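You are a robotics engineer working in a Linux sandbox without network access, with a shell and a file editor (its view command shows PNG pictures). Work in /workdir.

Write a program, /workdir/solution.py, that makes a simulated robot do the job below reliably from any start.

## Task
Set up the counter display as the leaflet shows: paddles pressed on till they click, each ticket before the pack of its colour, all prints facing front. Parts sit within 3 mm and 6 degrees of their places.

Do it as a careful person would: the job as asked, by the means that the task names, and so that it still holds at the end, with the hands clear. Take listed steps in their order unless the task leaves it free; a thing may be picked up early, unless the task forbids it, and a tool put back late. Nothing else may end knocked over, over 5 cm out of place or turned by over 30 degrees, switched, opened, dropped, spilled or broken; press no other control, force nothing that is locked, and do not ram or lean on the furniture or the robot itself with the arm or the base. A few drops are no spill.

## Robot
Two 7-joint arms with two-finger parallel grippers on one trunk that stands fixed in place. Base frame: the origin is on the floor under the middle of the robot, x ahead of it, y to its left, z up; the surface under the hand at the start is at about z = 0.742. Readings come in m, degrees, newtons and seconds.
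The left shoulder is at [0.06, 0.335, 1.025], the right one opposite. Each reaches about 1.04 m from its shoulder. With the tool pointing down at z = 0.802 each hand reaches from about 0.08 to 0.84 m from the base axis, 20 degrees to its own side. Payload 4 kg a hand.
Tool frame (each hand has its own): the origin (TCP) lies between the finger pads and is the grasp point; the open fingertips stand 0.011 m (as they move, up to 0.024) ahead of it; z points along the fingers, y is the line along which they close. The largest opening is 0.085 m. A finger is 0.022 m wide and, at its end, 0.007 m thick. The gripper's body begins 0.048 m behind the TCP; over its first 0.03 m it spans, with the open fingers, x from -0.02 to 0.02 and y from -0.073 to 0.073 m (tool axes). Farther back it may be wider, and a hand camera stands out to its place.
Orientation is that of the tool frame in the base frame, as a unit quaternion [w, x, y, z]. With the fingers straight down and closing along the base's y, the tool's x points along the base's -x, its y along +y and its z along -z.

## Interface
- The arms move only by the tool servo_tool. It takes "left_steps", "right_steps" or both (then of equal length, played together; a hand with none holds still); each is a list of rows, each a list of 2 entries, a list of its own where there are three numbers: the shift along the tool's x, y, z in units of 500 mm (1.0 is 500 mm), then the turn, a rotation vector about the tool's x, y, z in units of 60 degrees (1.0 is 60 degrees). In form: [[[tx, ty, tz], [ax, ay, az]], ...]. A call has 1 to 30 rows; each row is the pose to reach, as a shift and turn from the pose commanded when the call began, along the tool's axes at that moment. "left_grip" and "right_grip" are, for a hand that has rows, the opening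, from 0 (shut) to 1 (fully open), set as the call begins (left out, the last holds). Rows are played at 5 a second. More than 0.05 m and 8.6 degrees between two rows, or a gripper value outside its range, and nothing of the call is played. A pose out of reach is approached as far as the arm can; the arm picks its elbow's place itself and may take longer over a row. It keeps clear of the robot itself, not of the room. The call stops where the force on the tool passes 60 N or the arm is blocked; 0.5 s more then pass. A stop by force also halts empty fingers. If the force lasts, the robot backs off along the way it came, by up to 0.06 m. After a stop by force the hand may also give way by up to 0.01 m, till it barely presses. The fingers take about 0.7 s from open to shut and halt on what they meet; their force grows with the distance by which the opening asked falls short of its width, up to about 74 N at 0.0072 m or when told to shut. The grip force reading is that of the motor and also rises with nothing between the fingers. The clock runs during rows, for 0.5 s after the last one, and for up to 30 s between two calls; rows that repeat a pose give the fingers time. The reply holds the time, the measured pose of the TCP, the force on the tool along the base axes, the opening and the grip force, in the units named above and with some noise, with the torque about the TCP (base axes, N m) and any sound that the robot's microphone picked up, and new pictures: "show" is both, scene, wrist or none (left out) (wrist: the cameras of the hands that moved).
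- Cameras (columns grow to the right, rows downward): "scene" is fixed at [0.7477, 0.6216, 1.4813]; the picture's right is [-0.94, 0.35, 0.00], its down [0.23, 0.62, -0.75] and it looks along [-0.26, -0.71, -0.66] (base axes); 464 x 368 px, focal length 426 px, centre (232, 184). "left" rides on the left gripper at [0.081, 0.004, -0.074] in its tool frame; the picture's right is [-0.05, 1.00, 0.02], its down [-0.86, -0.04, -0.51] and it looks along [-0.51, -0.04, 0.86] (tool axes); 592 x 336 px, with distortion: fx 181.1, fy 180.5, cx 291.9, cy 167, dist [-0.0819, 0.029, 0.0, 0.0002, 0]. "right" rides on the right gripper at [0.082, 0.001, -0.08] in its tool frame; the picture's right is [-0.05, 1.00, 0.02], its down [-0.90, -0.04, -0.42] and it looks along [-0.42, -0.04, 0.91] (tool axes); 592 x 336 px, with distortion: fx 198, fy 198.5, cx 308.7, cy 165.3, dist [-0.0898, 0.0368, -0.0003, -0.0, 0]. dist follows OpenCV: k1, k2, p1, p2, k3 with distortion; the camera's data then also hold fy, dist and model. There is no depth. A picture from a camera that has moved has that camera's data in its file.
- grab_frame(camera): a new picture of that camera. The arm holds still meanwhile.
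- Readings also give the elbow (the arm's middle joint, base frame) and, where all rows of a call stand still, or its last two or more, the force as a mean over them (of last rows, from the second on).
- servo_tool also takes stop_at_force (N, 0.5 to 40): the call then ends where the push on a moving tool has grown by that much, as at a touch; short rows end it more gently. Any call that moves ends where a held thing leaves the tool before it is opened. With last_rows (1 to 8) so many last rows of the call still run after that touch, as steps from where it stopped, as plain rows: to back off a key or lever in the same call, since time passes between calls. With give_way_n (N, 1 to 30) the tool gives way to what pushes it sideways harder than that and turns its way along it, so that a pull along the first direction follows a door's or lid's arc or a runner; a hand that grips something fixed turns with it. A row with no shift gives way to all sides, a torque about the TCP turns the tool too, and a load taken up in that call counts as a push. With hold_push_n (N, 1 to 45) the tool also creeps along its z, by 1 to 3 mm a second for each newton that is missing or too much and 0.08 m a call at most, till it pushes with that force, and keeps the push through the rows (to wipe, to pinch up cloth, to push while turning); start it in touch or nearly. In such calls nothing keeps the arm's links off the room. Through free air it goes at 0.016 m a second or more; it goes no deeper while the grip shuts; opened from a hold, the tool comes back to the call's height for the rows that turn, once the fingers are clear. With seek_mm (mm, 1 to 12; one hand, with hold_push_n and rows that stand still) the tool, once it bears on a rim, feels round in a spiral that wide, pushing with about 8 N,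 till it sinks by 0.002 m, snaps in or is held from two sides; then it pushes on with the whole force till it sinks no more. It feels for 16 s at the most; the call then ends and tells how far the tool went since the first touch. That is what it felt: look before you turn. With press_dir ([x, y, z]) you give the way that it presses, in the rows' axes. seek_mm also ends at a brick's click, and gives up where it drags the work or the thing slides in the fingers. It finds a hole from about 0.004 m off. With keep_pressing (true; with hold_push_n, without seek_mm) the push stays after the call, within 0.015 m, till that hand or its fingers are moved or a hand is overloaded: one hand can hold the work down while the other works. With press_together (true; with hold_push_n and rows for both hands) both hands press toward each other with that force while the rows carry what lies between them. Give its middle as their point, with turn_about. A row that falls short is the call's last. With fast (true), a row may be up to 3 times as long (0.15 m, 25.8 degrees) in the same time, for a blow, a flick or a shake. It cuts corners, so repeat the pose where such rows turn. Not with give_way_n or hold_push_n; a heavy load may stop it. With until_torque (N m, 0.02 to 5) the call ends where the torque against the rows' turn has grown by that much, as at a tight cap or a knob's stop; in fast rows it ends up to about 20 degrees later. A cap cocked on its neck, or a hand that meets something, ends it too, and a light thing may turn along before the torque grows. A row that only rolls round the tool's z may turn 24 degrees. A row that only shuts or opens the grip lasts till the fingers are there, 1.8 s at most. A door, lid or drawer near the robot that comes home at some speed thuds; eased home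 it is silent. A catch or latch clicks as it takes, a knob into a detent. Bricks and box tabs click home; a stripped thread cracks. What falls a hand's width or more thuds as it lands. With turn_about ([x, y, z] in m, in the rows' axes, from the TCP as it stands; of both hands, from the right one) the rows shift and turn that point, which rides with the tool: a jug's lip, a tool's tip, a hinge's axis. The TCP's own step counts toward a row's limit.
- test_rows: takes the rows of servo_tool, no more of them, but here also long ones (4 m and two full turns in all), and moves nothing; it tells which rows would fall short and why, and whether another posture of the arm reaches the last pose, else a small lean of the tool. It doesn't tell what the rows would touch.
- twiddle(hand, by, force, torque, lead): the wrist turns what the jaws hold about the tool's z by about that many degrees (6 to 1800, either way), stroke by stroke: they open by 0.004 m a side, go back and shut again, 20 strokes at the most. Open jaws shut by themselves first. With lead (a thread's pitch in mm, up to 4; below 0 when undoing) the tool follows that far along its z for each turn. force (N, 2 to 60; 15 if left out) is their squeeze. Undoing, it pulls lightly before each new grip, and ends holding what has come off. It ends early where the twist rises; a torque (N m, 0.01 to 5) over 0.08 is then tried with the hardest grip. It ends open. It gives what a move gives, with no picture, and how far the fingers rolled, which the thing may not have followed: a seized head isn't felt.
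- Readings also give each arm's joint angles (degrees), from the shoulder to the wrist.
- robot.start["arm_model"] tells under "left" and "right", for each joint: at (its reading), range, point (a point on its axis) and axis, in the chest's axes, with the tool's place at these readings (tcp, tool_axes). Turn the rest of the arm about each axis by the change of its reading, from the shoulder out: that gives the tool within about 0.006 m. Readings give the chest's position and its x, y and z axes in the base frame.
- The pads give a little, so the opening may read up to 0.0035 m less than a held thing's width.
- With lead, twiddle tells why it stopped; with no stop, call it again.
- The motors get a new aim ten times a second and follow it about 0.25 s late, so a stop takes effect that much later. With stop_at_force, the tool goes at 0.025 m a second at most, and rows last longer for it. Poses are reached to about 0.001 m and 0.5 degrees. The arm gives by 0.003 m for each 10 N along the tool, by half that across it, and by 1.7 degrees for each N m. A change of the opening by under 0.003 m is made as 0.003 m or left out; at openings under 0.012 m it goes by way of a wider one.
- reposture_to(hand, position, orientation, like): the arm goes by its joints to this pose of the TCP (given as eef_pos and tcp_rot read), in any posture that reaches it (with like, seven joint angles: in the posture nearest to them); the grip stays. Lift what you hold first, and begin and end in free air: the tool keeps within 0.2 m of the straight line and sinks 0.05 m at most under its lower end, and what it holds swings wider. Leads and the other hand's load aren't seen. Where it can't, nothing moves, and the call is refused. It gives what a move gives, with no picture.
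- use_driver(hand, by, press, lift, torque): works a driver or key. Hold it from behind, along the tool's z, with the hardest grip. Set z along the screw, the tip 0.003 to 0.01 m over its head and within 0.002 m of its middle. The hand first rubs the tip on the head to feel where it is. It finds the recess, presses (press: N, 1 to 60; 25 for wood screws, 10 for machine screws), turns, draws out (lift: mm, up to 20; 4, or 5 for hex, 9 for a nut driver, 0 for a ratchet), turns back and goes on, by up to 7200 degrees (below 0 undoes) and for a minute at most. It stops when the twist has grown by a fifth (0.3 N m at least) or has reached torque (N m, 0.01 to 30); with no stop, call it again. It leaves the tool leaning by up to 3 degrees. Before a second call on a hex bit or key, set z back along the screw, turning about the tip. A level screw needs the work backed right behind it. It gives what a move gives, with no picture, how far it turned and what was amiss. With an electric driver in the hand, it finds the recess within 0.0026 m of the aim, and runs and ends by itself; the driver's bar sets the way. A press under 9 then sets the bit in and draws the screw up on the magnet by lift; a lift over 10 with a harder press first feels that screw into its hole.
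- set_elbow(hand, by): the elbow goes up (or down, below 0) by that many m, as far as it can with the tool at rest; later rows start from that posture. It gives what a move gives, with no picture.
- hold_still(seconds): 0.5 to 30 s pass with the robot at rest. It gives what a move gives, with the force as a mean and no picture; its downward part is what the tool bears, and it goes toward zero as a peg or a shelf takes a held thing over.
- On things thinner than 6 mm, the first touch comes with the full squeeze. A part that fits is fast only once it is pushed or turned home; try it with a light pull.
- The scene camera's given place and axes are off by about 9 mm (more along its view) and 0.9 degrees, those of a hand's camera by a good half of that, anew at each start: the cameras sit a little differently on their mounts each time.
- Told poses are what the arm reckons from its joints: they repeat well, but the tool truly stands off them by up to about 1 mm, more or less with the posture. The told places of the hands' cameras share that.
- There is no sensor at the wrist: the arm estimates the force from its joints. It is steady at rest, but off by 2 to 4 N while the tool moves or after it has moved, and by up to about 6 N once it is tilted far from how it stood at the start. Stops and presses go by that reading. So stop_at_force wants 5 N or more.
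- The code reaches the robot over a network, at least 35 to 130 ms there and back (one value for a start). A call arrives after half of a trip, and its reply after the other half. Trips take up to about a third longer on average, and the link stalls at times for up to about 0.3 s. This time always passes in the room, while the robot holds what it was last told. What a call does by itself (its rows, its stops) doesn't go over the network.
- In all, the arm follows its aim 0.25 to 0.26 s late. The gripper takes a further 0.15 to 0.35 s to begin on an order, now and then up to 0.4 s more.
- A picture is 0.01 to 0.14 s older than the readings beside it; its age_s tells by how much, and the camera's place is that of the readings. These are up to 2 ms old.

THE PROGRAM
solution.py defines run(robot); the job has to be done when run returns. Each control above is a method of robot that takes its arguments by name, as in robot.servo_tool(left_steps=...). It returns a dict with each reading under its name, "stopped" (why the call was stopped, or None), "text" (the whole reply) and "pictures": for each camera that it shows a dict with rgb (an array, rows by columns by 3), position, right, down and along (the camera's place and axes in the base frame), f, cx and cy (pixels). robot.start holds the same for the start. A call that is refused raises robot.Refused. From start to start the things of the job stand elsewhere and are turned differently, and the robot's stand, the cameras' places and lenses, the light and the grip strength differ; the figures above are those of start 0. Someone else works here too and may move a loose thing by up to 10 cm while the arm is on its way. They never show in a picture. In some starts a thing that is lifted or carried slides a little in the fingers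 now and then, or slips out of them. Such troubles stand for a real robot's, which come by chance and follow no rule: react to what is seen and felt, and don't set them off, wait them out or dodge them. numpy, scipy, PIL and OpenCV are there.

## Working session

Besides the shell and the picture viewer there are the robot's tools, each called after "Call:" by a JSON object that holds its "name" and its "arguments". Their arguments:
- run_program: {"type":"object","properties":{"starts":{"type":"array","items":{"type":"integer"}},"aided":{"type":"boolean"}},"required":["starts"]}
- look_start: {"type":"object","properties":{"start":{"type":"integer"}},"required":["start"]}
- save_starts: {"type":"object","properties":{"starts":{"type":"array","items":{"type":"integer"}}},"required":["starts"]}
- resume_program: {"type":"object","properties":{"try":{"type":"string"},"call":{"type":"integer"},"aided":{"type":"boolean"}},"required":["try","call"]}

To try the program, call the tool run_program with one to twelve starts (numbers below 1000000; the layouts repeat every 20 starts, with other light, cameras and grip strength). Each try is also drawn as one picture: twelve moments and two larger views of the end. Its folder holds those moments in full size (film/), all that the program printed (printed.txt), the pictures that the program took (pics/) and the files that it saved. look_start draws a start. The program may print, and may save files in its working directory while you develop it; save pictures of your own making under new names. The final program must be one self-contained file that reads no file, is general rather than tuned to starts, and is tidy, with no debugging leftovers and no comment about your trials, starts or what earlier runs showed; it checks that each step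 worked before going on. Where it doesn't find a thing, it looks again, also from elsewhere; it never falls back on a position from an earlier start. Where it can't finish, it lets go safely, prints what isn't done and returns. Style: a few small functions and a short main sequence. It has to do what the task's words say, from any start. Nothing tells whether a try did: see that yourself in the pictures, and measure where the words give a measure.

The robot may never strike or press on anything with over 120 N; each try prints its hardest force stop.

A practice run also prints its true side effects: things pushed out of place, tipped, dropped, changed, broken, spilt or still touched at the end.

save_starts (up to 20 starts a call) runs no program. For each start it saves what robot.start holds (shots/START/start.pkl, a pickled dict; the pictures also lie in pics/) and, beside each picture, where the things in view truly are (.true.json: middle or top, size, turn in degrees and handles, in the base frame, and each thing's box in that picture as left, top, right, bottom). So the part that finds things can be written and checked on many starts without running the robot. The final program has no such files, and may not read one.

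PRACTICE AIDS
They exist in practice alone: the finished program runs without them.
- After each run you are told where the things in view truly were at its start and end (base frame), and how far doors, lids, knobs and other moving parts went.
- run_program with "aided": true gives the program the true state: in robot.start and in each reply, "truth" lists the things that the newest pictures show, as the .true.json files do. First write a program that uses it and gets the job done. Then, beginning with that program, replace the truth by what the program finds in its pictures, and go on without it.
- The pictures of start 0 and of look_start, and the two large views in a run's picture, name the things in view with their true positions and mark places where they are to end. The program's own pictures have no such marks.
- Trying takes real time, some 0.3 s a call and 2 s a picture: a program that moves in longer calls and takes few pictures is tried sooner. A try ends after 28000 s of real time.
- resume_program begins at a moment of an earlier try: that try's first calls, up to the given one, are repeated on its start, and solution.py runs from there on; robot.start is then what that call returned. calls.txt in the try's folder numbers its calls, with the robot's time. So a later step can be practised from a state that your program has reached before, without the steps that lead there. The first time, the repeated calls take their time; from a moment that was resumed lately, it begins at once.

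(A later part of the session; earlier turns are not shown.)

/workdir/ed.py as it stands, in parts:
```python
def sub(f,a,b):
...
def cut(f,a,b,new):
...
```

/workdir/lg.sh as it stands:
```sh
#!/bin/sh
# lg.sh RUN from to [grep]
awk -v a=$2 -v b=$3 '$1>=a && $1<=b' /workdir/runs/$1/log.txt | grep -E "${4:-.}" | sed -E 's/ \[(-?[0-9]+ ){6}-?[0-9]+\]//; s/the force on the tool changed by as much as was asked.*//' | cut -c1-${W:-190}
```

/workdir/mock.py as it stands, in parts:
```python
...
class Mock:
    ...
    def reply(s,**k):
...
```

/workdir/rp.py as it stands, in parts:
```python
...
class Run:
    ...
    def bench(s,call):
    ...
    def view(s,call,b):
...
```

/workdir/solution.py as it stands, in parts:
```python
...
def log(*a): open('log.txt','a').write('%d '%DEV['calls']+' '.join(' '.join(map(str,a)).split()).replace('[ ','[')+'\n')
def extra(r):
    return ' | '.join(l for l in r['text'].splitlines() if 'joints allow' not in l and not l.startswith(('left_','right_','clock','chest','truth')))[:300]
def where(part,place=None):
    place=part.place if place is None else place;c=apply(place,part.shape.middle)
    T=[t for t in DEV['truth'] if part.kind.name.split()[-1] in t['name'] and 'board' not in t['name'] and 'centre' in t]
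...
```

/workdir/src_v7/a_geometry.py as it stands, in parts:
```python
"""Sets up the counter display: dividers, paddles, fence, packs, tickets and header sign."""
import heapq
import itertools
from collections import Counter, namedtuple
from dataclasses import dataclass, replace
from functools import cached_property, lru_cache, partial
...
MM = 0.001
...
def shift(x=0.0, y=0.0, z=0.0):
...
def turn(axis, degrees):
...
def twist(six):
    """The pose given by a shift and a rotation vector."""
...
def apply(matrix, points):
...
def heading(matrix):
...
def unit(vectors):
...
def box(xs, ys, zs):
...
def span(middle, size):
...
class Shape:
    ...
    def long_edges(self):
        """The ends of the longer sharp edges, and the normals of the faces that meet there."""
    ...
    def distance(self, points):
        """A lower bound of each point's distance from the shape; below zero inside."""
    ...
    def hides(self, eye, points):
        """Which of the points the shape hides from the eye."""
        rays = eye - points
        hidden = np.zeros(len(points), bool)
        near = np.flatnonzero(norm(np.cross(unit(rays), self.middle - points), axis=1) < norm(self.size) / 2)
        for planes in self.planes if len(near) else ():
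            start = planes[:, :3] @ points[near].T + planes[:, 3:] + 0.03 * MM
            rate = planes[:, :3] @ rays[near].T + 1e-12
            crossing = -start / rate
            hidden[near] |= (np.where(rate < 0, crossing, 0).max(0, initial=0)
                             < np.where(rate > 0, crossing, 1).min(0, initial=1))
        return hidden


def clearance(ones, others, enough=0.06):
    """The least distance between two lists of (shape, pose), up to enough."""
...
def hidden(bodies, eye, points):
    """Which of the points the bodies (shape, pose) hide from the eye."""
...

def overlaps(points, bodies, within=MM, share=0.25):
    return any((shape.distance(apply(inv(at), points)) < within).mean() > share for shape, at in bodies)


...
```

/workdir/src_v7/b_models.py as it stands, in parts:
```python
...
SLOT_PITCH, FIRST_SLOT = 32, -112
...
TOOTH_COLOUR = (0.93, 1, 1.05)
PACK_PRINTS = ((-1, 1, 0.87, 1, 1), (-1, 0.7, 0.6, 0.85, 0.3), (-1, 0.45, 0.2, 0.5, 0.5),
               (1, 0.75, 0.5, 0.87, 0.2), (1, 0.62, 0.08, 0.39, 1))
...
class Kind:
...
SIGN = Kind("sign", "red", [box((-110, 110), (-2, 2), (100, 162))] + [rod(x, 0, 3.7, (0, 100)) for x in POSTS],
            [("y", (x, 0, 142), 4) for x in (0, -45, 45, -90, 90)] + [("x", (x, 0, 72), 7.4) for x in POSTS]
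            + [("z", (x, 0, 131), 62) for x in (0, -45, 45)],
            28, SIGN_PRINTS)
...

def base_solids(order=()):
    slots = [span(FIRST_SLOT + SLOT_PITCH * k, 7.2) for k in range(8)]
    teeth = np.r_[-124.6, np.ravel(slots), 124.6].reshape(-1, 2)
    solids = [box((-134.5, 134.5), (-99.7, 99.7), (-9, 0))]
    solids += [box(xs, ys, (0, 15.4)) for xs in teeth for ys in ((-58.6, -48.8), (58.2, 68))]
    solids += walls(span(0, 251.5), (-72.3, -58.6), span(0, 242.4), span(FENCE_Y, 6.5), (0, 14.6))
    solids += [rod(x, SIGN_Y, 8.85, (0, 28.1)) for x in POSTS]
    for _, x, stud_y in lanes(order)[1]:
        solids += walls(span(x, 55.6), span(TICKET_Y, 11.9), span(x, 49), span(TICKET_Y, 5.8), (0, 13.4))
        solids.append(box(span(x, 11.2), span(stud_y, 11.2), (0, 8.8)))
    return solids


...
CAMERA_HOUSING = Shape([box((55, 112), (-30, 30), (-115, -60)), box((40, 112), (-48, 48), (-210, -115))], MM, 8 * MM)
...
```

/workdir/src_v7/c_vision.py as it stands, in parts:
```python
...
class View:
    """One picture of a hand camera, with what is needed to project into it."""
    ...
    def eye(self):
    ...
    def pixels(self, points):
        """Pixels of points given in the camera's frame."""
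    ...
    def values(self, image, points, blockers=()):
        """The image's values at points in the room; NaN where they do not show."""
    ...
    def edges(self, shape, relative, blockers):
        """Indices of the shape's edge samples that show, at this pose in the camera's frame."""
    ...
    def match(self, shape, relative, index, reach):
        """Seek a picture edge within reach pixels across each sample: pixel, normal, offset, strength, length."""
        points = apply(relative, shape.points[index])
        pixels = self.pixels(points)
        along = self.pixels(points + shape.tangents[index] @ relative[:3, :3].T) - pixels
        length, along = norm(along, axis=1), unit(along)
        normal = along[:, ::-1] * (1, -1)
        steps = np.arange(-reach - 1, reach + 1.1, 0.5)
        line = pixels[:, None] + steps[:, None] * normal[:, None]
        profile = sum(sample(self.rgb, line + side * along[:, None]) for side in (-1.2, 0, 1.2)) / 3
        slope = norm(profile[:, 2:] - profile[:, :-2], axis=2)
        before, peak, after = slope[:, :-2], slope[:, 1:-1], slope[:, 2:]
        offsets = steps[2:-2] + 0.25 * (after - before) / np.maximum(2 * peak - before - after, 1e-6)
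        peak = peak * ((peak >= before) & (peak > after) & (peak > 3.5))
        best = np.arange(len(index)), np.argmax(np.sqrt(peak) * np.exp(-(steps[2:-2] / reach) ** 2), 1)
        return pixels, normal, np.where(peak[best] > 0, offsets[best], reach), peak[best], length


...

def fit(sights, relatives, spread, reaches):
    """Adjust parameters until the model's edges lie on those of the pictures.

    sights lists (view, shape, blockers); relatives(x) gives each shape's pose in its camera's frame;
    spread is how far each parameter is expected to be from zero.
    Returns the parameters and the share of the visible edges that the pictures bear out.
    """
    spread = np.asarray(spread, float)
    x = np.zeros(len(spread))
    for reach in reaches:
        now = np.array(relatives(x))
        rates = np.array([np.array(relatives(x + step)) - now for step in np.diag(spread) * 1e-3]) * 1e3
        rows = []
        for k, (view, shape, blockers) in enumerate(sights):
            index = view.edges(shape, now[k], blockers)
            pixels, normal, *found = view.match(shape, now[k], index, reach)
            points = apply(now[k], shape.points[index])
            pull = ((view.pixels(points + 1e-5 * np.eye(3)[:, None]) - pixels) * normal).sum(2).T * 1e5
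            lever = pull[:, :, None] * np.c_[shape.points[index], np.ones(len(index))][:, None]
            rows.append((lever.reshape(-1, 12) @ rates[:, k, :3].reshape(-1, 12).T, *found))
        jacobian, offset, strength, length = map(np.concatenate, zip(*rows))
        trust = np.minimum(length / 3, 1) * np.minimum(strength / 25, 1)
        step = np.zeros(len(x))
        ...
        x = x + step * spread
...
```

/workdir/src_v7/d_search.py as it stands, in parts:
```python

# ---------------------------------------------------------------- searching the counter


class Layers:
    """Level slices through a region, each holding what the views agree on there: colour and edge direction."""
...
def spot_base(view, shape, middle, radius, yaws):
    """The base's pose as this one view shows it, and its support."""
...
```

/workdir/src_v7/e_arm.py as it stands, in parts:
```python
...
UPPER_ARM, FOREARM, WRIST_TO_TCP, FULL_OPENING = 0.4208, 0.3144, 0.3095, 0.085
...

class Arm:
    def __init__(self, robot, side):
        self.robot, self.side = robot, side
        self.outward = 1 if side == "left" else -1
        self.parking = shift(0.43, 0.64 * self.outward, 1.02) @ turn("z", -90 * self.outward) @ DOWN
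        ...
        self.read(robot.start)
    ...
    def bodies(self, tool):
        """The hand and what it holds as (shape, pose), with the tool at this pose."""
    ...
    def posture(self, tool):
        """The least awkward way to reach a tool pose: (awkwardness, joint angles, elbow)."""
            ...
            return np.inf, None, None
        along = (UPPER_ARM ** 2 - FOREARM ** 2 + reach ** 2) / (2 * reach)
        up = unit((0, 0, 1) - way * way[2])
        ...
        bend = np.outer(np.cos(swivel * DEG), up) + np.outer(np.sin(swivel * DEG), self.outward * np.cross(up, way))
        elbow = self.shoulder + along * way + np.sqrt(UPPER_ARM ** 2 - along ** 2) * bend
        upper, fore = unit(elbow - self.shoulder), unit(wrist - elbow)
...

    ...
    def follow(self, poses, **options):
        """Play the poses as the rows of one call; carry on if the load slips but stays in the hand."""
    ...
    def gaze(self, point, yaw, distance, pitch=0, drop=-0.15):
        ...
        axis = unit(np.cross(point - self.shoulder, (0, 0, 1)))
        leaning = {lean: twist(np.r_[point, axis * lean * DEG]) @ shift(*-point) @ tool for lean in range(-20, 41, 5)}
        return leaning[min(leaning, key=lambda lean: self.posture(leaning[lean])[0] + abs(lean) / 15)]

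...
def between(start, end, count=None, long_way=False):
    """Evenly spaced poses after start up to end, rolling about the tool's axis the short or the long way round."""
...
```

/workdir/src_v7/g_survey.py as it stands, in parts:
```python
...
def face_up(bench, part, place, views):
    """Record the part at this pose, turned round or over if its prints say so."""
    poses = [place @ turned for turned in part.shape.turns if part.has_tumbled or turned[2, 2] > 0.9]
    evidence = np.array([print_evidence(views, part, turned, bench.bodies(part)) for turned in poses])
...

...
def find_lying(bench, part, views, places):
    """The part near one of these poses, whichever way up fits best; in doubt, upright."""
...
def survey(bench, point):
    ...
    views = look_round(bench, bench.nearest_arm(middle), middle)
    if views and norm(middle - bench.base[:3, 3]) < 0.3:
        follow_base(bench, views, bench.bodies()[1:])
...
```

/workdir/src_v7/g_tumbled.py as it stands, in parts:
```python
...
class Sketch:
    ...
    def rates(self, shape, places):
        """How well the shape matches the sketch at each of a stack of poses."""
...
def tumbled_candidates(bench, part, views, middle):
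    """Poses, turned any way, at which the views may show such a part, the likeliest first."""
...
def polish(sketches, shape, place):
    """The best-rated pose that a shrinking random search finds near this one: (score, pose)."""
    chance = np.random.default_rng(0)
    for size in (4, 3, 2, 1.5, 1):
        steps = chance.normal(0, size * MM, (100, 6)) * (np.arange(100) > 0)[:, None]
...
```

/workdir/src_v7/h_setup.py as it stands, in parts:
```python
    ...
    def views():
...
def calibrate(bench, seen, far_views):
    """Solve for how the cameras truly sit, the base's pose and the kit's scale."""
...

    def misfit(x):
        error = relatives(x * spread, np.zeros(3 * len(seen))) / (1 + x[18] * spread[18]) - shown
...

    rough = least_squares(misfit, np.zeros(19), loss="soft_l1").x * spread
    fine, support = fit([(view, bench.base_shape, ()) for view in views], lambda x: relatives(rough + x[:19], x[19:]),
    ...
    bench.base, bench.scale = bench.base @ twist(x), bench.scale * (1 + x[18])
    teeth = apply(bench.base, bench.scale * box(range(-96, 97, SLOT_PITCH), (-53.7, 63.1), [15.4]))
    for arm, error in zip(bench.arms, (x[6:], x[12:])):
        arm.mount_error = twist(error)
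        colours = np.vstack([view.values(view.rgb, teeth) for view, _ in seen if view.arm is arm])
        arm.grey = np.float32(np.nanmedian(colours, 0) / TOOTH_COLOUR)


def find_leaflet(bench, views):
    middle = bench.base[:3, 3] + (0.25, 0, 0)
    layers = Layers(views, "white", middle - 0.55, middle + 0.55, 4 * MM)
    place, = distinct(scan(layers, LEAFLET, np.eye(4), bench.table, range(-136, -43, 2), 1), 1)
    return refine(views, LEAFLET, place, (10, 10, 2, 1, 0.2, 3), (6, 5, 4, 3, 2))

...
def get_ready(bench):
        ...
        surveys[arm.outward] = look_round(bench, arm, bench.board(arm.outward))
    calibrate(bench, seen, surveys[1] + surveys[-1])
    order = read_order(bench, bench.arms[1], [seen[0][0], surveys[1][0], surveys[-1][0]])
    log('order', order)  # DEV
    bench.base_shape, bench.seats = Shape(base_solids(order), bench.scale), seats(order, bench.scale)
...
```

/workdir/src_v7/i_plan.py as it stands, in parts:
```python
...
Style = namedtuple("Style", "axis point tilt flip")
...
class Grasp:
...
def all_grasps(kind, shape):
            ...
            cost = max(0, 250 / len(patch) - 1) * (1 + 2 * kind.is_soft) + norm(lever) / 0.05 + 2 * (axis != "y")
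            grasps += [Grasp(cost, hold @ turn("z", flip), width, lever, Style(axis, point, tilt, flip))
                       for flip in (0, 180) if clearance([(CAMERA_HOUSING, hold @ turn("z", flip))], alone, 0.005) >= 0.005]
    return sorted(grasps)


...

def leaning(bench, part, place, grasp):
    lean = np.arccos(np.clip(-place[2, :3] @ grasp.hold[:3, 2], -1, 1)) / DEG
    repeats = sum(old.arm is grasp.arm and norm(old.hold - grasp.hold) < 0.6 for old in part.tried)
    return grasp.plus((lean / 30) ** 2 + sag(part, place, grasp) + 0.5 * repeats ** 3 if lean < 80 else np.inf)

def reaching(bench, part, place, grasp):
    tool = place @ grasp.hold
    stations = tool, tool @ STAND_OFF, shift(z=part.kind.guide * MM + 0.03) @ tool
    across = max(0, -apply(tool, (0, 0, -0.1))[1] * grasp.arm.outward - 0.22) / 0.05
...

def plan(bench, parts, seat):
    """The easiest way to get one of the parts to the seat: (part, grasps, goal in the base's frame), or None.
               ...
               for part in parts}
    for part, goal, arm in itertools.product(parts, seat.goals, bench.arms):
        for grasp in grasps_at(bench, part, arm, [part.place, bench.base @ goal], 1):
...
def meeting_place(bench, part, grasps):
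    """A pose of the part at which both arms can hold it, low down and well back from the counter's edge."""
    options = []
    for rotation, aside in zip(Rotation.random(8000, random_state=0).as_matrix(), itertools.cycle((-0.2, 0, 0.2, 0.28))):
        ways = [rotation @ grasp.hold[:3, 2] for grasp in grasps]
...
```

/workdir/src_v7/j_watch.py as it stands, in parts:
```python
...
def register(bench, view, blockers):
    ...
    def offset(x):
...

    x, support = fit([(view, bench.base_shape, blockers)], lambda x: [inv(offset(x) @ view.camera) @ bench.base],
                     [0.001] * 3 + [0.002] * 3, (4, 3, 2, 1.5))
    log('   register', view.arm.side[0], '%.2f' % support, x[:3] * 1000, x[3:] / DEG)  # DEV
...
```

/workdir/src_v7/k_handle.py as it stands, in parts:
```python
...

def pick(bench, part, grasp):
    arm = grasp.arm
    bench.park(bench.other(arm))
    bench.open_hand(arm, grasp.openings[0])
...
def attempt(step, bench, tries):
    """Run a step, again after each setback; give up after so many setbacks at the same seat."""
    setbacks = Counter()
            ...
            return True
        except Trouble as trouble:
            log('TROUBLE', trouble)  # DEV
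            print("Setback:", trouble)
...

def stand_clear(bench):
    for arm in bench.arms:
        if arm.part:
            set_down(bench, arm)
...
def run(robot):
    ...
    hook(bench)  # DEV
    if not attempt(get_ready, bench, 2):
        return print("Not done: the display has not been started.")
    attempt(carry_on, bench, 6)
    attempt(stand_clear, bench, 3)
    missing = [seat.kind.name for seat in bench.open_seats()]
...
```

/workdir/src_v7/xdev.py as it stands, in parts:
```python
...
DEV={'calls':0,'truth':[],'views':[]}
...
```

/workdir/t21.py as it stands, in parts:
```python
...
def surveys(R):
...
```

```bash
cd /workdir && W=150 ./lg.sh 019_start135 415 456 'held|off|DOWN|VERIFY|PLAN|stopped|push'; W=150 ./lg.sh 019_start120 480 506 'held|off|DOWN|VERIFY|PLAN|stopped|push'; echo; W=170 ./lg.sh 019_start134 620 720 'PLAN|TROUBLE|pregrasp|FOUND|found|SURVEY|ident|sign'; cat src/xdev.py; grep -n '# DEV' src/*.py | cut -c1-110
```

```text
422 held 0.83 like 1.00 slid [0.5 -0. ] 0.1 at [592.4 -105.4 862.5] -62 20
422 off 28.8
425 held 0.79 like 1.00 slid [-0.1 0.3] -0.2 at [595. -106.1 834. ] -62 20
425 off 1.7
427 r 24 t 759.0 [593.7 -105.3 866.9] e [-0.3 0.1 48.3] 0.1 F [0.5 1.3 0.9] gap 38.4 4.1 stopped in row 6 (right hand): 
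429 held 0.79 like 1.00 slid [-0. -0.3] 0.1 at [593.6 -105.1 827.7] -62 20
429 DOWN [-0.7 0.2 47.6] [0.9 0.5 47.9]
432 held 0.83 like 1.00 slid [-0.3 0.2] -0.2 at [593.4 -106.1 840.4] -63 20
432 off 6.5
435 held 0.78 like 1.00 slid [0.2 -0.4] 0.1 at [594.6 -106.2 834.3] -63 20
435 off 1.1
437 r 24 t 769.5 [594. -105.5 866.4] e [0.3 0.3 47.4] 0.1 F [0.1 0.8 0.4] gap 38.4 3.9 stopped in row 6 (right hand): 
439 held 0.80 like 1.00 slid [-0.2 -0.3] 0.0 at [593.7 -105.6 827.4] -63 20
439 DOWN [-0.2 0.1 47.3] [0.4 0.5 47.7]
442 held 0.80 like 1.00 slid [0.2 0.5] -0.1 at [593.2 -106.1 841.2] -63 20
442 off 7.5
445 held 0.78 like 1.00 slid [-0.3 -0.7] -0.1 at [593.2 -104.7 834.3] -63 20
445 off 0.7
449 held 0.72 like 1.00 slid [0.2 0.3] 0.1 at [593.6 -104.3 780.2] -63 20
449 DOWN [-1.4 0.6 0.2] [1.5 0.7 0.4]
453 VERIFY 0.88 1.00 [-1.3 0.7 0.2] [-0.2 0.1 -0. ] at [593.8 -105.8 780.1] -63
453 ==== PLAN blue pack 0.9 | r ('y', (0, 0, 71), 0, 180) [-0. 0. 80.] [66.1 66.1]
484 held 0.71 like 1.00 slid [0. -0.2] 0.0 at [549.7 -66.5 874.7] -110 20
484 off 28.1
487 held 0.72 like 1.00 slid [0.1 0.4] -0.1 at [550.7 -65.8 846.9] -110 20
487 off 0.5
489 r 24 t 907.7 [553.3 -65.4 880.9] e [0.4 -0.2 48.2] 0.2 F [-1.5 -1.8 -1.1] gap 19.3 7.6 stopped in row 6 (right hand): 
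491 held 0.70 like 1.00 slid [-0.1 -0.7] 0.1 at [552.3 -65.9 840.7] -110 20
491 DOWN [-0.2 1.2 47.5] [0.3 1.4 47.6]
494 held 0.69 like 1.00 slid [0.5 0.1] -0.2 at [551.7 -65.2 853.4] -110 20
494 off 6.8
497 held 0.73 like 1.00 slid [-0.5 0.3] 0.1 at [550.4 -66.3 847.1] -110 20
497 off 1.4
501 held 0.65 like 1.00 slid [-0. 0.1] 0.1 at [551.7 -65.7 793.4] -109 20
501 DOWN [-0.2 0.5 0.2] [0.3 1. 0.2]
505 VERIFY 0.79 1.00 [0.2 0.4 0.4] [0.1 -0.4 0.3] at [551.1 -65.7 793.2] -110
505 ==== PLAN green pack 1.9 | r ('y', (0, 0, 51.0), 0, 180) [-0. 0. 76.5] [58.1 58.1]

628 pregrasp 0.88 [-0. -0.1 0. ] [-0. 0. 0.] at [536. -548.8 835.5] -94
635 SLIP sign gap 0.0
635 TROUBLE the sign is not in the hand
653 standing sign 0.00 False
653 lying sign 0.87 at [570.5 -301.1 799.6] 106
653 found sign 0.87 sure False at [483.4 -317. 837.7] 106
673 ==== PLAN sign -9.5 | r ('y', (-45, 0, 142), -135, 180) [-61.7 0. 118.6] [23.9] | l ('y', (0, 0, 142), -30, 180) [-4.7 0. 145. ] [23.9]
678 pregrasp 0.18 [0.3 0. -0. ] [-0.2 -0. -0. ] at [483.3 -316.6 837.9] 106
678 TROUBLE the sign is not where it was
698 confirm sign False 0.22 at [482.8 -317.5 837.3] 106
698 standing sign 0.00 False
698 lying sign 0.89 at [570.4 -300.9 803.8] -75
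698 found sign 0.89 sure False at [570.4 -300.9 803.8] -75
698 found divider 0.80 sure True at [487.8 -192.4 787.1] -13
715 ==== PLAN sign -12.8 | r ('y', (90, 0, 142), 30, 0) [91.5 0. 145. ] [23.9 23.9]
719 pregrasp 0.84 [0.6 -0.4 -0. ] [0.1 0. 0.3] at [570.4 -301.6 803.3] -75

import pickle,time,os
np.set_printoptions(precision=1,suppress=True,linewidth=250)
DEV={'calls':0,'truth':[],'views':[]}
def log(*a): open('log.txt','a').write('%d '%DEV['calls']+' '.join(' '.join(map(str,a)).split()).replace('[ ','[')+'\n')
def extra(r):
    return ' | '.join(l for l in r['text'].splitlines() if 'joints allow' not in l and not l.startswith(('left_','right_','clock','chest','truth')))[:300]
def where(part,place=None):
    place=part.place if place is None else place;c=apply(place,part.shape.middle)
    T=[t for t in DEV['truth'] if part.kind.name.split()[-1] in t['name'] and 'board' not in t['name'] and 'centre' in t]
    if not T: return 'at %s %.0f'%(c*1000,heading(place))
    t=min(T,key=lambda t:norm(c-t['centre']))
    return 'TRUE-this %s yaw %.0f tilt %s'%((t['centre']-c)*1000,(t['yaw']+90*(part.kind is DIVIDER)-heading(place)+180)%360-180,'%s/%.0f'%(t['tilt'],np.arccos(min(1,place[2,2]))/DEG))
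class Spy:
    def __init__(s,r): s.r=r;s.start=r.start;s.Refused=r.Refused
    def __getattr__(s,n):
        def f(**k):
            r=getattr(s.r,n)(**k);DEV['calls']+=1
            if n=='grab_frame' and r.get('truth'): DEV['truth']=r['truth']
            if 'hold_push_n' in k: open('push.txt','a').write(r['text'].split('truth')[0]+'\n\n')
            return r
        return f
def hook(bench):
    bench.robot=Spy(bench.robot);DEV['bench']=bench
    for a in bench.arms: a.robot=bench.robot
    ol=Arm.look
    def look(s,*k):
        v=ol(s,*k);b=bench
        with open('views.pkl','ab') as f: pickle.dump(dict(call=DEV['calls'],side=s.side,lens={k:x for k,x in v.lens.items() if k!='rgb'},base=b.base,scale=b.scale,leaflet=b.leaflet,parts=[(p.kind.name,p.place,p.seat and b.seats.index(p.seat),p.last_seen) for p in b.parts],arms={a.side:dict(tool=a.tool,gap=a.gap,elbow=a.elbow,joints=a.joints,mount=a.mount,mount_error=a.mount_error,grey=a.grey,held=a.held,part=a.part and b.parts.index(a.part)) for a in b.arms},truth=DEV['truth']),f)
        return v
    Arm.look=look
src/e_arm.py:93:        log(' ', self.side[0], len(poses), 't', reply['clock'], self.tool[:3, 3] * 1000, 'e', 
src/e_arm.py:105:            log('SLIP', self.part.kind.name, 'gap %.1f' % (self.gap * 1000), self.sounds[-12:
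src/e_arm.py:135:        log('REPOSTURE', self.side, self.joints, self.posture(tool)[1])  # DEV
src/g_survey.py:70:    if part.kind.prints: log('   prints', evidence * 100)  # DEV
src/g_survey.py:129:        log('   standing', part.kind.name, '%.2f' % score, place is not None and where(par
src/g_survey.py:133:            log('   lying', part.kind.name, '%.2f' % lying[1], lying[1] and where(part, ly
src/g_survey.py:140:            log('   found', part.kind.name, '%.2f sure %s' % (score, part.front_known), wh
src/g_survey.py:179:            log('   confirm', part.kind.name, bool(part.seat), '%.2f' % score, where(part,
src/h_setup.py:34:        log('base view %.2f' % support)  # DEV
src/h_setup.py:64:    log('calibrated', support, x * 1000, 'slack', fine[19:].std() * 1000)  # DEV
src/h_setup.py:91:            log('leaflet %.2f' % support, {c: len(x) for c, x in spots.items()})  # DEV
src/h_setup.py:119:    log('order', order)  # DEV
src/i_plan.py:158:    if best: log('==== PLAN', seat.kind.name, '%.1f' % least, *['| %s %s %s %s' % (g.arm.sid
src/i_plan.py:180:            log('meet %.1f' % _, (apply(place, part.shape.middle) - bench.base[:3, 3]) * 100
src/i_plan.py:199:            log('watch %.2f' % _, apply(inv(place), (tool @ watcher.mount)[:3, 3]) * 1000)  
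src/j_watch.py:13:    log('   base %.2f %.1f' % (support, misfit(bench.base_shape, place, bench.base) * 1000))
src/j_watch.py:20:        log('BASE MOVED', (inv(bench.base) @ place)[:3, 3] * 1000, heading(inv(bench.base) @
src/j_watch.py:33:    log('   register', view.arm.side[0], '%.2f' % support, x[:3] * 1000, x[3:] / DEG)  # DEV
src/j_watch.py:91:    d = held @ inv(arm.held)  # DEV
src/j_watch.py:92:    log('held %.2f like %.2f' % (score, likeness(views, part, place, bench.bodies())), 'slid
src/k_handle.py:35:    log('pregrasp %.2f' % score, (inv(part.place) @ place)[:3, 3] * 1000, rotvec(inv(part.p
src/k_handle.py:78:        log('SHOVE %.1f' % _, len(options), start[:3, 3] * 1000, step * 1000)  # DEV
src/k_handle.py:114:        log('off %.1f' % (misfit(arm.part.shape, place, bench.base @ goal) * 1000))  # DEV
src/k_handle.py:143:        log('DOWN', error.mean(0) * 1000, abs(error).max(0) * 1000)  # DEV
src/k_handle.py:154:    log('VERIFY %.2f %.2f' % (support, likeness(views, part, place, bench.bodies(part))), 
src/k_handle.py:256:            log('TROUBLE', trouble)  # DEV
src/k_handle.py:272:    hook(bench)  # DEV
```

```bash
cd /workdir && W=170 ./lg.sh 019_start134 636 720 'prints'; cat t22.py | head -30; python rp.py 1 3 019_start134 636-653 2>&1 | tail -2
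```

```text
653 prints [-235.5 0. -245.6 0. ]
656 prints [0. -53.9 0. -63.4]
660 prints [0. -71. 0. -80.2]
663 prints [0. -123.1 0. -136.2]
666 prints [0. -126.4 0. -139.5]
670 prints [0. -173.2 0. -194.2]
673 prints [0. -200.7 0. -221.2]
698 prints [0. -245.1 0. -232.6]
701 prints [0. -28.8 0. -29.8]
705 prints [0. -72.4 0. -74.1]
708 prints [0. -106.7 0. -108.9]
711 prints [0. -153.4 0. -153.8]
715 prints [0. -184.3 0. -185.1]
"""re-run identify on the later surveys of unaided runs and compare with what was found then"""
from t21 import *
LOG=[];dev.log=lambda *a:LOG.append(a)
for name in sys.argv[1:]:
    R=Run(name);L=open(R.dir+'/log.txt').read().splitlines()
    for cs,nx,init in list(surveys(R))[2:8]+[([549,552,555,558,561],0,0)]*(name=='017_start113'):
        b=R.bench(cs[-1]);V=[R.view(c,b) for c in cs];mid=np.r_[np.mean([apply(v.camera,(0,-.046,.31))[:2] for v in V],0),b.table+.03]
        for p in b.parts: p.searches=1
        dev.look_round=lambda *a:V;dev.where=lambda p,P=None:str((apply(p.place if P is None else P,p.shape.middle)*1000).round().astype(int));LOG.clear();survey(b,mid)
        print(name[9:],cs[-1],'was',[re.sub(r'\.\d(?=[ \]])| sure| at','',l.split('found ')[1]).split(']')[0] for l in L if l.startswith(f'{cs[-1]} found')],'now',[' '.join(a[1:]).replace(' sure','') for a in LOG if 'found' in a[0]],flush=True)
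```

View /workdir/pics/m.png

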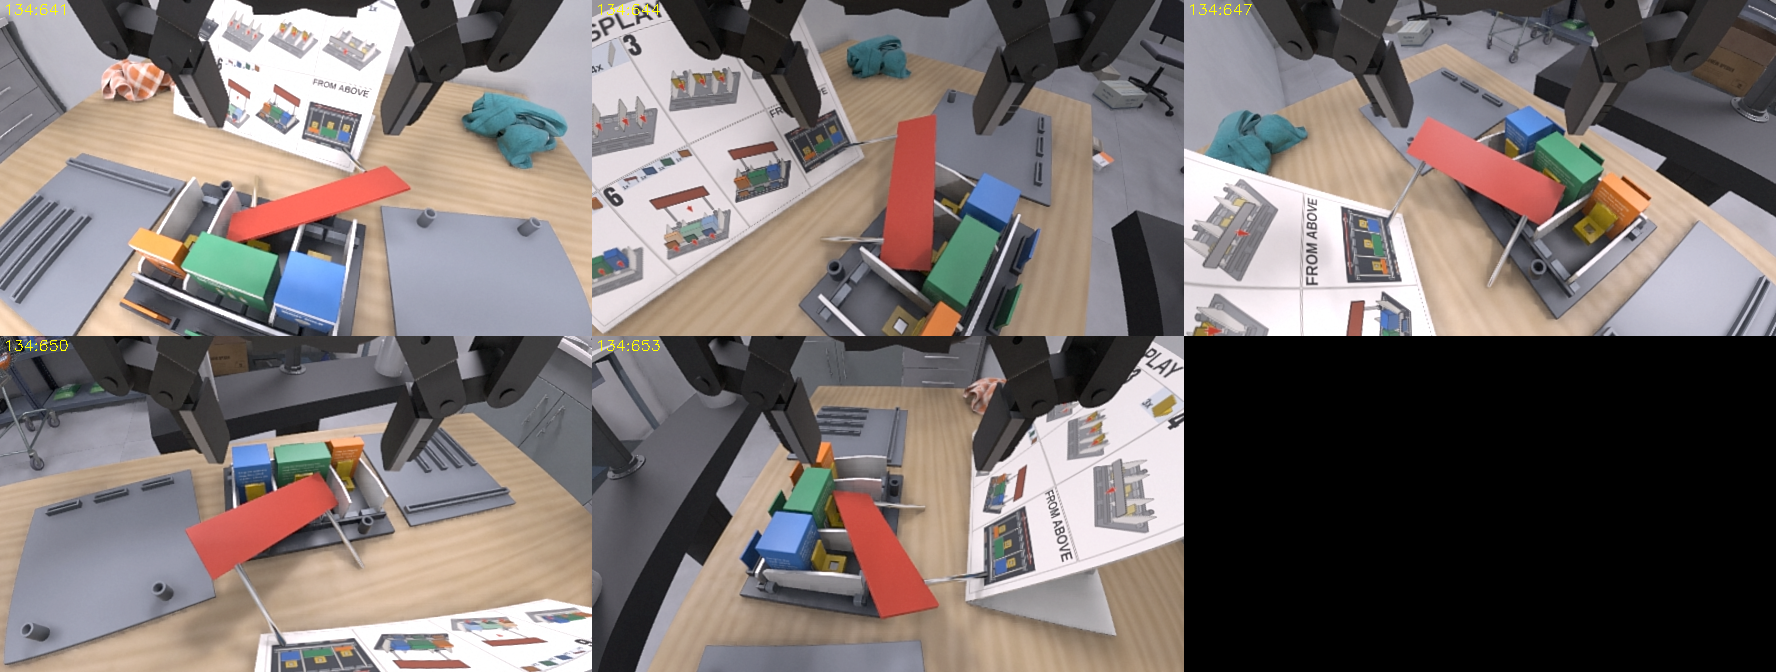

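```bash
cd /workdir && cat ed.py mk.sh; grep -v '# DEV' -h src/[a-w]_*.py | awk 'length>120' ; python - <<'E'
import ast,glob,re
src=''.join(''.join(l for l in open(f) if '# DEV' not in l) for f in sorted(glob.glob('src/[a-w]_*.py')))
t=ast.parse(src)
glob_names={n.name for n in t.body if isinstance(n,(ast.FunctionDef,ast.ClassDef))}|{x.id for n in t.body if isinstance(n,ast.Assign) for tg in n.targets for x in ast.walk(tg) if isinstance(x,ast.Name)}
for f in ast.walk(t):
    if isinstance(f,ast.FunctionDef):
        st={x.id for x in ast.walk(f) if isinstance(x,ast.Name) and isinstance(x.ctx,ast.Store)}|{a.arg for a in f.args.args}
        ld={x.id for x in ast.walk(f) if isinstance(x,ast.Name) and isinstance(x.ctx,ast.Load)}
        if st&glob_names: print('shadow',f.name,st&glob_names)
        if st-ld-{'_','self'}: print('unused',f.name,st-ld-{'_','self'})
        if f.end_lineno-f.lineno>22: print('long',f.name,f.end_lineno-f.lineno)
for n in glob_names|{f.name for f in ast.walk(t) if isinstance(f,ast.FunctionDef)}:
    if len(re.findall(r'\b'+n+r'\b',src))<2: print('never used',n)
print([f.name for f in ast.walk(t) if isinstance(f,(ast.FunctionDef,ast.ClassDef)) and not ast.get_docstring(f)])
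print(len(src.splitlines()))
E
```

```text
def sub(f,a,b):
    f='/workdir/src/'+f;s=open(f).read();assert s.count(a)==1,(f,a,s.count(a));open(f,'w').write(s.replace(a,b))
def cut(f,a,b,new):
    f='/workdir/src/'+f;s=open(f).read();i=s.index(a);j=s.index(b,i+1) if b else len(s);open(f,'w').write(s[:i]+new+s[j:])
#!/bin/sh
cd /workdir; cat src/[a-w]_*.py src/xdev.py $1 > solution.py; python -c "import solution"
    return Kind(f"{colour} pack", colour, [box(span(0, width), span(0, depth), (0, height))], grips, 52, PACK_PRINTS, True)
    fits = [refine([view], shape, place, (5, 5, 10, 1, 1, 3), (5, 4, 3, 2, 2)) for place in distinct(scored, 6, 0.008, 5)]
        if "its limit" in stopped or "blocked" in stopped or not options and norm(reply[f"{self.side}_contact_force"]) > 25:
            up, across, down = between(arm.tool, start), between(start, via) * bool(aside) + across, between(end, target)
                total += (facing - 0.2) * np.nansum(printed * (2 * np.clip((pale - plain) / (0.9 - plain), 0, 1) - printed))
            lying = find_lying(bench, part, views, tumbled_candidates(bench, part, views, middle) + [place] * bool(score))
        self.nearness = np.array([1 / (1 + cv2.distanceTransform(one, cv2.DIST_L2, 3).clip(0, 99) ** 2 / 5) for one in blank])
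    edges = [(norm(ends[1] - ends[0]), rolls @ inv(along(ends[::way]))) for ends in shape.long_edges[0] for way in (1, -1)]
        moves[:, :3, :3] = Rotation.from_rotvec(steps[:, 3:] * 2 / np.sqrt(shape.size @ shape.size - shape.size ** 2)).as_matrix()
    return min((apply(hold, pad[shape.distance(apply(hold @ shift(y=y), pad)) < 0]) for y in span(0, width - MM)), key=len)
                       for flip in (0, 180) if clearance([(CAMERA_HOUSING, hold @ turn("z", flip))], alone, 0.005) >= 0.005]
    urgency = {part: 7 * (part.place[2, 2] < 0.9) + 15 * (clearance([(part.shape, part.place)], bench.bodies()[:1]) < 0.02)
    for rotation, aside in zip(Rotation.random(8000, random_state=0).as_matrix(), itertools.cycle((-0.2, 0, 0.2, 0.28))):
            options += [(cost + 20 * rise, shift(z=rise) @ place) for rise in (0, 0.03, 0.07, 0.12, 0.18) if cost < np.inf]
            options.append((awkward + 5 * (hidden(blockers, eye, points).mean() + aslant) + 12 * distance + 10 * away, tool))
        found, _ = spot_base(views[-1], bench.base_shape, bench.base[:3, 3], 0.12, heading(place) + np.arange(-40, 41, 4))
    arm.follow([shift(z=rise * MM) @ foot @ turn("z", sway * 0.15 / length) @ inv(foot) @ arm.tool for rise, sway in steps])
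long fit 29
long calibrate 27
unused leaning {'bench'}
unused reaching {'bench'}
shadow relay {'put'}
unused register {'support'}
shadow hides {'hidden'}
shadow match {'along'}
shadow posture {'along'}
shadow gaze {'leaning'}
never used __lt__
['pose', 'shift', 'turn', 'rotvec', 'apply', 'heading', 'unit', 'box', 'span', 'rod', 'overlaps', 'lowest', 'Kind', 'pack', 'ticket', 'base_solids', 'hand_bodies', 'colour_map', 'Arm', 'Seat', 'Part', 'blockers_of', 'direction', 'lookup', 'find_leaflet', 'Grasp', 'leaning', 'reaching', 'look_with_both', 'locate_over_base', 'let_go', 'pick', 'has_clicked', 'stand_clear', 'run', '__init__', '__init__', 'camera', 'eye', 'shades', '__init__', 'at', 'slice', 'moved', '__init__', 'call', 'read', 'lose_part', 'is_at', 'grip', 'reposture', 'look', 'goals', 'stands_on_edge', '__init__', 'table', 'other', 'nearest_arm', 'move_base', 'is_clear', 'can_reach', 'shades', '__init__', 'pixels', 'views', 'relatives', 'misfit', '__lt__', 'plus', 'wide', 'offset', 'placed']
1882
```

```bash
cd /workdir && python - <<'E'
from ed import *
f='a_geometry.py'
sub(f,'''"""Sets up the counter display: dividers, paddles, fence, packs, tickets and header sign."""''',
'''"""Sets up the counter display: dividers, paddles, fence, packs, tickets and header sign.

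Models of the kit are fitted to the edges in the hand cameras' pictures. One hand puts each part in its seat
while the other hand's camera watches. The job itself is in the last section.
"""''')
sub(f,"        hidden = np.zeros(len(points), bool)","        behind = np.zeros(len(points), bool)")
sub(f,"            hidden[near] |=","            behind[near] |=")
sub(f,"        return hidden\n","        return behind\n")
sub(f,"def overlaps(points, bodies, within=MM, share=0.25):\n",'def overlaps(points, bodies, within=MM, share=0.25):\n    """Whether more than that share of the points lie in or at one of the bodies."""\n')
f='b_models.py'
sub(f,'''    return Kind(f"{colour} pack", colour, [box(span(0, width), span(0, depth), (0, height))], grips, 52, PACK_PRINTS, True)''',
'''    solid = box(span(0, width), span(0, depth), (0, height))
    return Kind(f"{colour} pack", colour, [solid], grips, 52, PACK_PRINTS, is_soft=True)''')
sub(f,"def base_solids(order=()):\n",'def base_solids(order=()):\n    """The base; with the order of the packs, also its ticket holders and studs."""\n')
f='c_vision.py'
sub(f,'''        along = self.pixels(points + shape.tangents[index] @ relative[:3, :3].T) - pixels
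        length, along = norm(along, axis=1), unit(along)
        normal = along[:, ::-1] * (1, -1)''','''        tangent = self.pixels(points + shape.tangents[index] @ relative[:3, :3].T) - pixels
        length, tangent = norm(tangent, axis=1), unit(tangent)
        normal = tangent[:, ::-1] * (1, -1)''')
sub(f,"side * along[:, None]","side * tangent[:, None]")
sub(f,"def fit(sights, relatives, spread, reaches):",'''def edge_errors(view, shape, blockers, relative, rates, reach):
    """For each edge sample that shows: how the parameters move it in the picture, then as View.match gives them
    its offset, strength and length. rates is how the shape's pose in the camera's frame changes with each parameter.
    """
    index = view.edges(shape, relative, blockers)
    pixels, normal, *found = view.match(shape, relative, index, reach)
    points = apply(relative, shape.points[index])
    pull = ((view.pixels(points + 1e-5 * np.eye(3)[:, None]) - pixels) * normal).sum(2).T * 1e5
    lever = pull[:, :, None] * np.c_[shape.points[index], np.ones(len(index))][:, None]
    return lever.reshape(-1, 12) @ rates[:, :3].reshape(-1, 12).T, *found


def fit(sights, relatives, spread, reaches):''')
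sub(f,'''    """For each edge sample that shows: how the parameters move it in the picture, then as View.match gives them
    its offset, strength and length. rates is how the shape's pose in the camera's frame changes with each parameter.
    """''','''    """Jacobian, offset, strength and length of each edge sample that shows; rates are the pose's derivatives."""''')
cut(f,"        rows = []\n","        jacobian, offset","        rows = [edge_errors(*sight, now[k], rates[:, k], reach) for k, sight in enumerate(sights)]\n")
f='d_search.py'
sub(f,"searching the counter\n\n\n","searching the counter\n\n")
sub(f,"(5, 4, 3, 2, 2)) for place in distinct","(5, 4, 3, 2, 2))\n            for place in distinct")
f='e_arm.py'
sub(f,'''        if "its limit" in stopped or "blocked" in stopped or not options and norm(reply[f"{self.side}_contact_force"]) > 25:''',
'''        is_pushed = not options and norm(reply[f"{self.side}_contact_force"]) > 25
        if "its limit" in stopped or "blocked" in stopped or is_pushed:''')
sub(f,"        along = (UPPER_ARM","        ahead = (UPPER_ARM")
sub(f,"self.shoulder + along * way + np.sqrt(UPPER_ARM ** 2 - along ** 2)","self.shoulder + ahead * way + np.sqrt(UPPER_ARM ** 2 - ahead ** 2)")
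sub(f,"        leaning = {lean:","        leaned = {lean:")
sub(f,"return leaning[min(leaning, key=lambda lean: self.posture(leaning[lean])","return leaned[min(leaned, key=lambda lean: self.posture(leaned[lean])")
sub(f,"class Arm:\n",'class Arm:\n    """An arm\'s readings and moves, and the part that it holds (held is that part\'s pose in the tool\'s frame)."""\n\n')
f='f_bench.py'
sub(f,"            up, across, down = between(arm.tool, start), between(start, via) * bool(aside) + across, between(end, target)",
"            across = between(start, via) + across if aside else across\n            up, down = between(arm.tool, start), between(end, target)")
f='g_survey.py'
sub(f,"                total += (facing - 0.2) * np.nansum(printed * (2 * np.clip((pale - plain) / (0.9 - plain), 0, 1) - printed))",
"                seen = np.clip((pale - plain) / (0.9 - plain), 0, 1)\n                total += (facing - 0.2) * np.nansum(printed * (2 * seen - printed))")
sub(f,"            lying = find_lying(bench, part, views, tumbled_candidates(bench, part, views, middle) + [place] * bool(score))",
"            places = tumbled_candidates(bench, part, views, middle) + ([place] if score else [])\n            lying = find_lying(bench, part, views, places)")
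sub(f,"    poses = [place @ turned for turned in part.shape.turns if part.has_tumbled or turned[2, 2] > 0.9]",
"    may_be_upset = part.has_tumbled and part.kind is not SIGN\n    poses = [place @ turned for turned in part.shape.turns if may_be_upset or turned[2, 2] > 0.9]")
sub(f,"    if views and norm(middle - bench.base[:3, 3]) < 0.3:","    if not views:\n        return\n    if norm(middle - bench.base[:3, 3]) < 0.3:")
f='g_tumbled.py'
sub(f,"        self.nearness = np.array([1 / (1 + cv2.distanceTransform(one, cv2.DIST_L2, 3).clip(0, 99) ** 2 / 5) for one in blank])",
"        distances = np.array([cv2.distanceTransform(layer, cv2.DIST_L2, 3) for layer in blank])\n        self.nearness = 1 / (1 + distances.clip(0, 99) ** 2 / 5)")
sub(f,"inv(along(ends[::way]))) for ends in shape.long_edges[0]","inv(along(ends[::way])))\n             for ends in shape.long_edges[0]")
sub(f,"    chance = np.random.default_rng(0)\n","    chance, radii = np.random.default_rng(0), np.sqrt(shape.size @ shape.size - shape.size ** 2) / 2\n")
sub(f,"steps[:, 3:] * 2 / np.sqrt(shape.size @ shape.size - shape.size ** 2))","steps[:, 3:] / radii)")
f='h_setup.py'
cut(f,"    teeth = apply(bench.base","\n\ndef find_leaflet",'''    for arm, error in zip(bench.arms, (x[6:], x[12:])):
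        arm.mount_error = twist(error)


def balance_colours(bench, views):
    """Take each camera's grey from the base's teeth."""
    teeth = apply(bench.base, bench.scale * box(range(-96, 97, SLOT_PITCH), (-53.7, 63.1), [15.4]))
    for arm in bench.arms:
        colours = np.vstack([view.values(view.rgb, teeth) for view in views if view.arm is arm])
        arm.grey = np.float32(np.nanmedian(colours, 0) / TOOTH_COLOUR)
''')
sub(f,"    calibrate(bench, seen, surveys[1] + surveys[-1])\n","    calibrate(bench, seen, surveys[1] + surveys[-1])\n    balance_colours(bench, [view for view, _ in seen])\n")
sub(f,"    def misfit(x):","    def errors(x):")
sub(f,"least_squares(misfit,","least_squares(errors,")
sub(f,"def find_leaflet(bench, views):\n",'def find_leaflet(bench, views):\n    """The pose of the leaflet, which stands behind the base, and its support."""\n')
f='i_plan.py'
sub(f,"    return min((apply(hold, pad[shape.distance(apply(hold @ shift(y=y), pad)) < 0]) for y in span(0, width - MM)), key=len)",
"    patches = [pad[shape.distance(apply(hold @ shift(y=y), pad)) < 0] for y in span(0, width - MM)]\n    return apply(hold, min(patches, key=len))")
cut(f,"            grasps += [Grasp(cost","    return sorted(grasps)",'''            grasps += [Grasp(cost, hold @ turn("z", flip), width, lever, Style(axis, point, tilt, flip))
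                       for flip in (0, 180)]
''')
sub(f,"    return sorted(grasps)\n","    return sorted(grasp for grasp in grasps if clearance([(CAMERA_HOUSING, grasp.hold)], alone, 0.005) >= 0.005)\n")
sub(f,"def leaning(bench, part, place, grasp):\n",'def leaning(bench, part, place, grasp):\n    """The grasp, dearer for how far the hand leans at this place and for having failed before."""\n')
sub(f,"def reaching(bench, part, place, grasp):\n",'def reaching(bench, part, place, grasp):\n    """The grasp, dearer for how awkward the arm is at this place."""\n')
cut(f,"def plan(bench","    for part, goal, arm in",'''def urgency_of(bench, part):
    """A part that has fallen over or lies on the base is taken sooner."""
    return 7 * (part.place[2, 2] < 0.9) + 15 * (clearance([(part.shape, part.place)], bench.bodies()[:1]) < 0.02)


def plan(bench, parts, seat):
    """The easiest way to get one of the parts to the seat: (part, grasps, goal in the base's frame), or None."""
    least, best, urgency = np.inf, None, {part: urgency_of(bench, part) for part in parts}
''')
sub(f,'''    options = []
    for rotation, aside in zip(Rotation.random(8000, random_state=0).as_matrix(), itertools.cycle((-0.2, 0, 0.2, 0.28))):''',
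'''    options, rotations = [], Rotation.random(8000, random_state=0).as_matrix()
    for rotation, aside in zip(rotations, itertools.cycle((-0.2, 0, 0.2, 0.28))):''')
sub(f,"            options += [(cost + 20 * rise, shift(z=rise) @ place) for rise in (0, 0.03, 0.07, 0.12, 0.18) if cost < np.inf]",
"            if cost < np.inf:\n                options += [(cost + 20 * rise, shift(z=rise) @ place) for rise in (0, 0.03, 0.07, 0.12, 0.18)]")
sub(f,"            options.append((awkward + 5 * (hidden(blockers, eye, points).mean() + aslant) + 12 * distance + 10 * away, tool))",
"            unseen = hidden(blockers, eye, points).mean()\n            options.append((awkward + 5 * (unseen + aslant) + 12 * distance + 10 * away, tool))")
f='j_watch.py'
sub(f,"        found, _ = spot_base(views[-1], bench.base_shape, bench.base[:3, 3], 0.12, heading(place) + np.arange(-40, 41, 4))",
"        yaws = heading(place) + np.arange(-40, 41, 4)\n        found, _ = spot_base(views[-1], bench.base_shape, bench.base[:3, 3], 0.12, yaws)")
sub(f,'''    x, support = fit([(view, bench.base_shape, blockers)], lambda x: [inv(offset(x) @ view.camera) @ bench.base],
                     [0.001]''','''    x, _ = fit([(view, bench.base_shape, blockers)], lambda x: [inv(offset(x) @ view.camera) @ bench.base],
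               [0.001]''')
sub(f,"view.arm.side[0], '%.2f' % support","view.arm.side[0], '%.2f' % _")
f='k_handle.py'
sub(f,'''    arm.follow([shift(z=rise * MM) @ foot @ turn("z", sway * 0.15 / length) @ inv(foot) @ arm.tool for rise, sway in steps])''',
'''    arm.follow([shift(z=rise * MM) @ foot @ turn("z", sway * 0.15 / length) @ inv(foot) @ arm.tool
                for rise, sway in steps])''')
sub(f,"def pick(bench, part, grasp):\n",'def pick(bench, part, grasp):\n    """Go to the part, look whether it is still there, grip it and lift it."""\n')
sub(f,'''    """Run a step, again after each setback; give up after so many setbacks at the same seat."""''','''    """Run a step, again after each setback of any kind; give up after so many setbacks at the same seat."""''')
sub(f,"        except Trouble as trouble:\n            log('TROUBLE', trouble)  # DEV","        except Exception as trouble:\n            log('TROUBLE', trouble, '' if isinstance(trouble, Trouble) else 'CRASH ' + __import__('traceback').format_exc())  # DEV")
sub(f,"def stand_clear(bench):\n",'def stand_clear(bench):\n    """Set down whatever is still held, and take both hands away from the display."""\n')
sub(f,'''    if not attempt(get_ready, bench, 2):
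        return print("Not done: the display has not been started.")
''','''    if not attempt(get_ready, bench, 2):
        print("Not done: no part has been put in place.")
        return
''')
E
cat > fin.sh <<'E'
#!/bin/sh
# final build: no DEV lines, no xdev
cd /workdir; cat src/[a-w]_*.py | grep -v '# DEV' > solution.py; python -c "import solution"
E
chmod +x fin.sh; ./mk.sh; grep -v '# DEV' -h src/[a-w]_*.py | awk 'length>120'
(OMP_NUM_THREADS=1 python mock.py 7 > /tmp/m7.txt 2>&1 & OMP_NUM_THREADS=1 python mock.py 3 > /tmp/m3.txt 2>&1; wait); tail -n 22 /tmp/m7.txt | cut -c1-140; tail -n 22 /tmp/m3.txt | cut -c1-140; grep -c CRASH /tmp/mock7/log.txt /tmp/mock3/log.txt
```

```text
The display is set up.
sim 859 s, cpu 172 s hits 14
blue tick [ 80 -92  -1] 0; cell pack [-80 -37  -1] -0; divider [112   5  -1] 90; divider [48  5 -1] 90; divider [-48   5  -1] 90; divider [-
The display is set up.
sim 874 s, cpu 161 s hits 13
blue tick [ 80 -92  -1] -0; cell pack [-80 -37  -1] 0; divider [-112    5   -1] 90; divider [-48   5  -1] 90; divider [112   5  -1] 90; divi
/tmp/mock7/log.txt:0
/tmp/mock3/log.txt:0
```

```bash
cd /workdir && cp -r src src_v8
```

```text
(no output)
```

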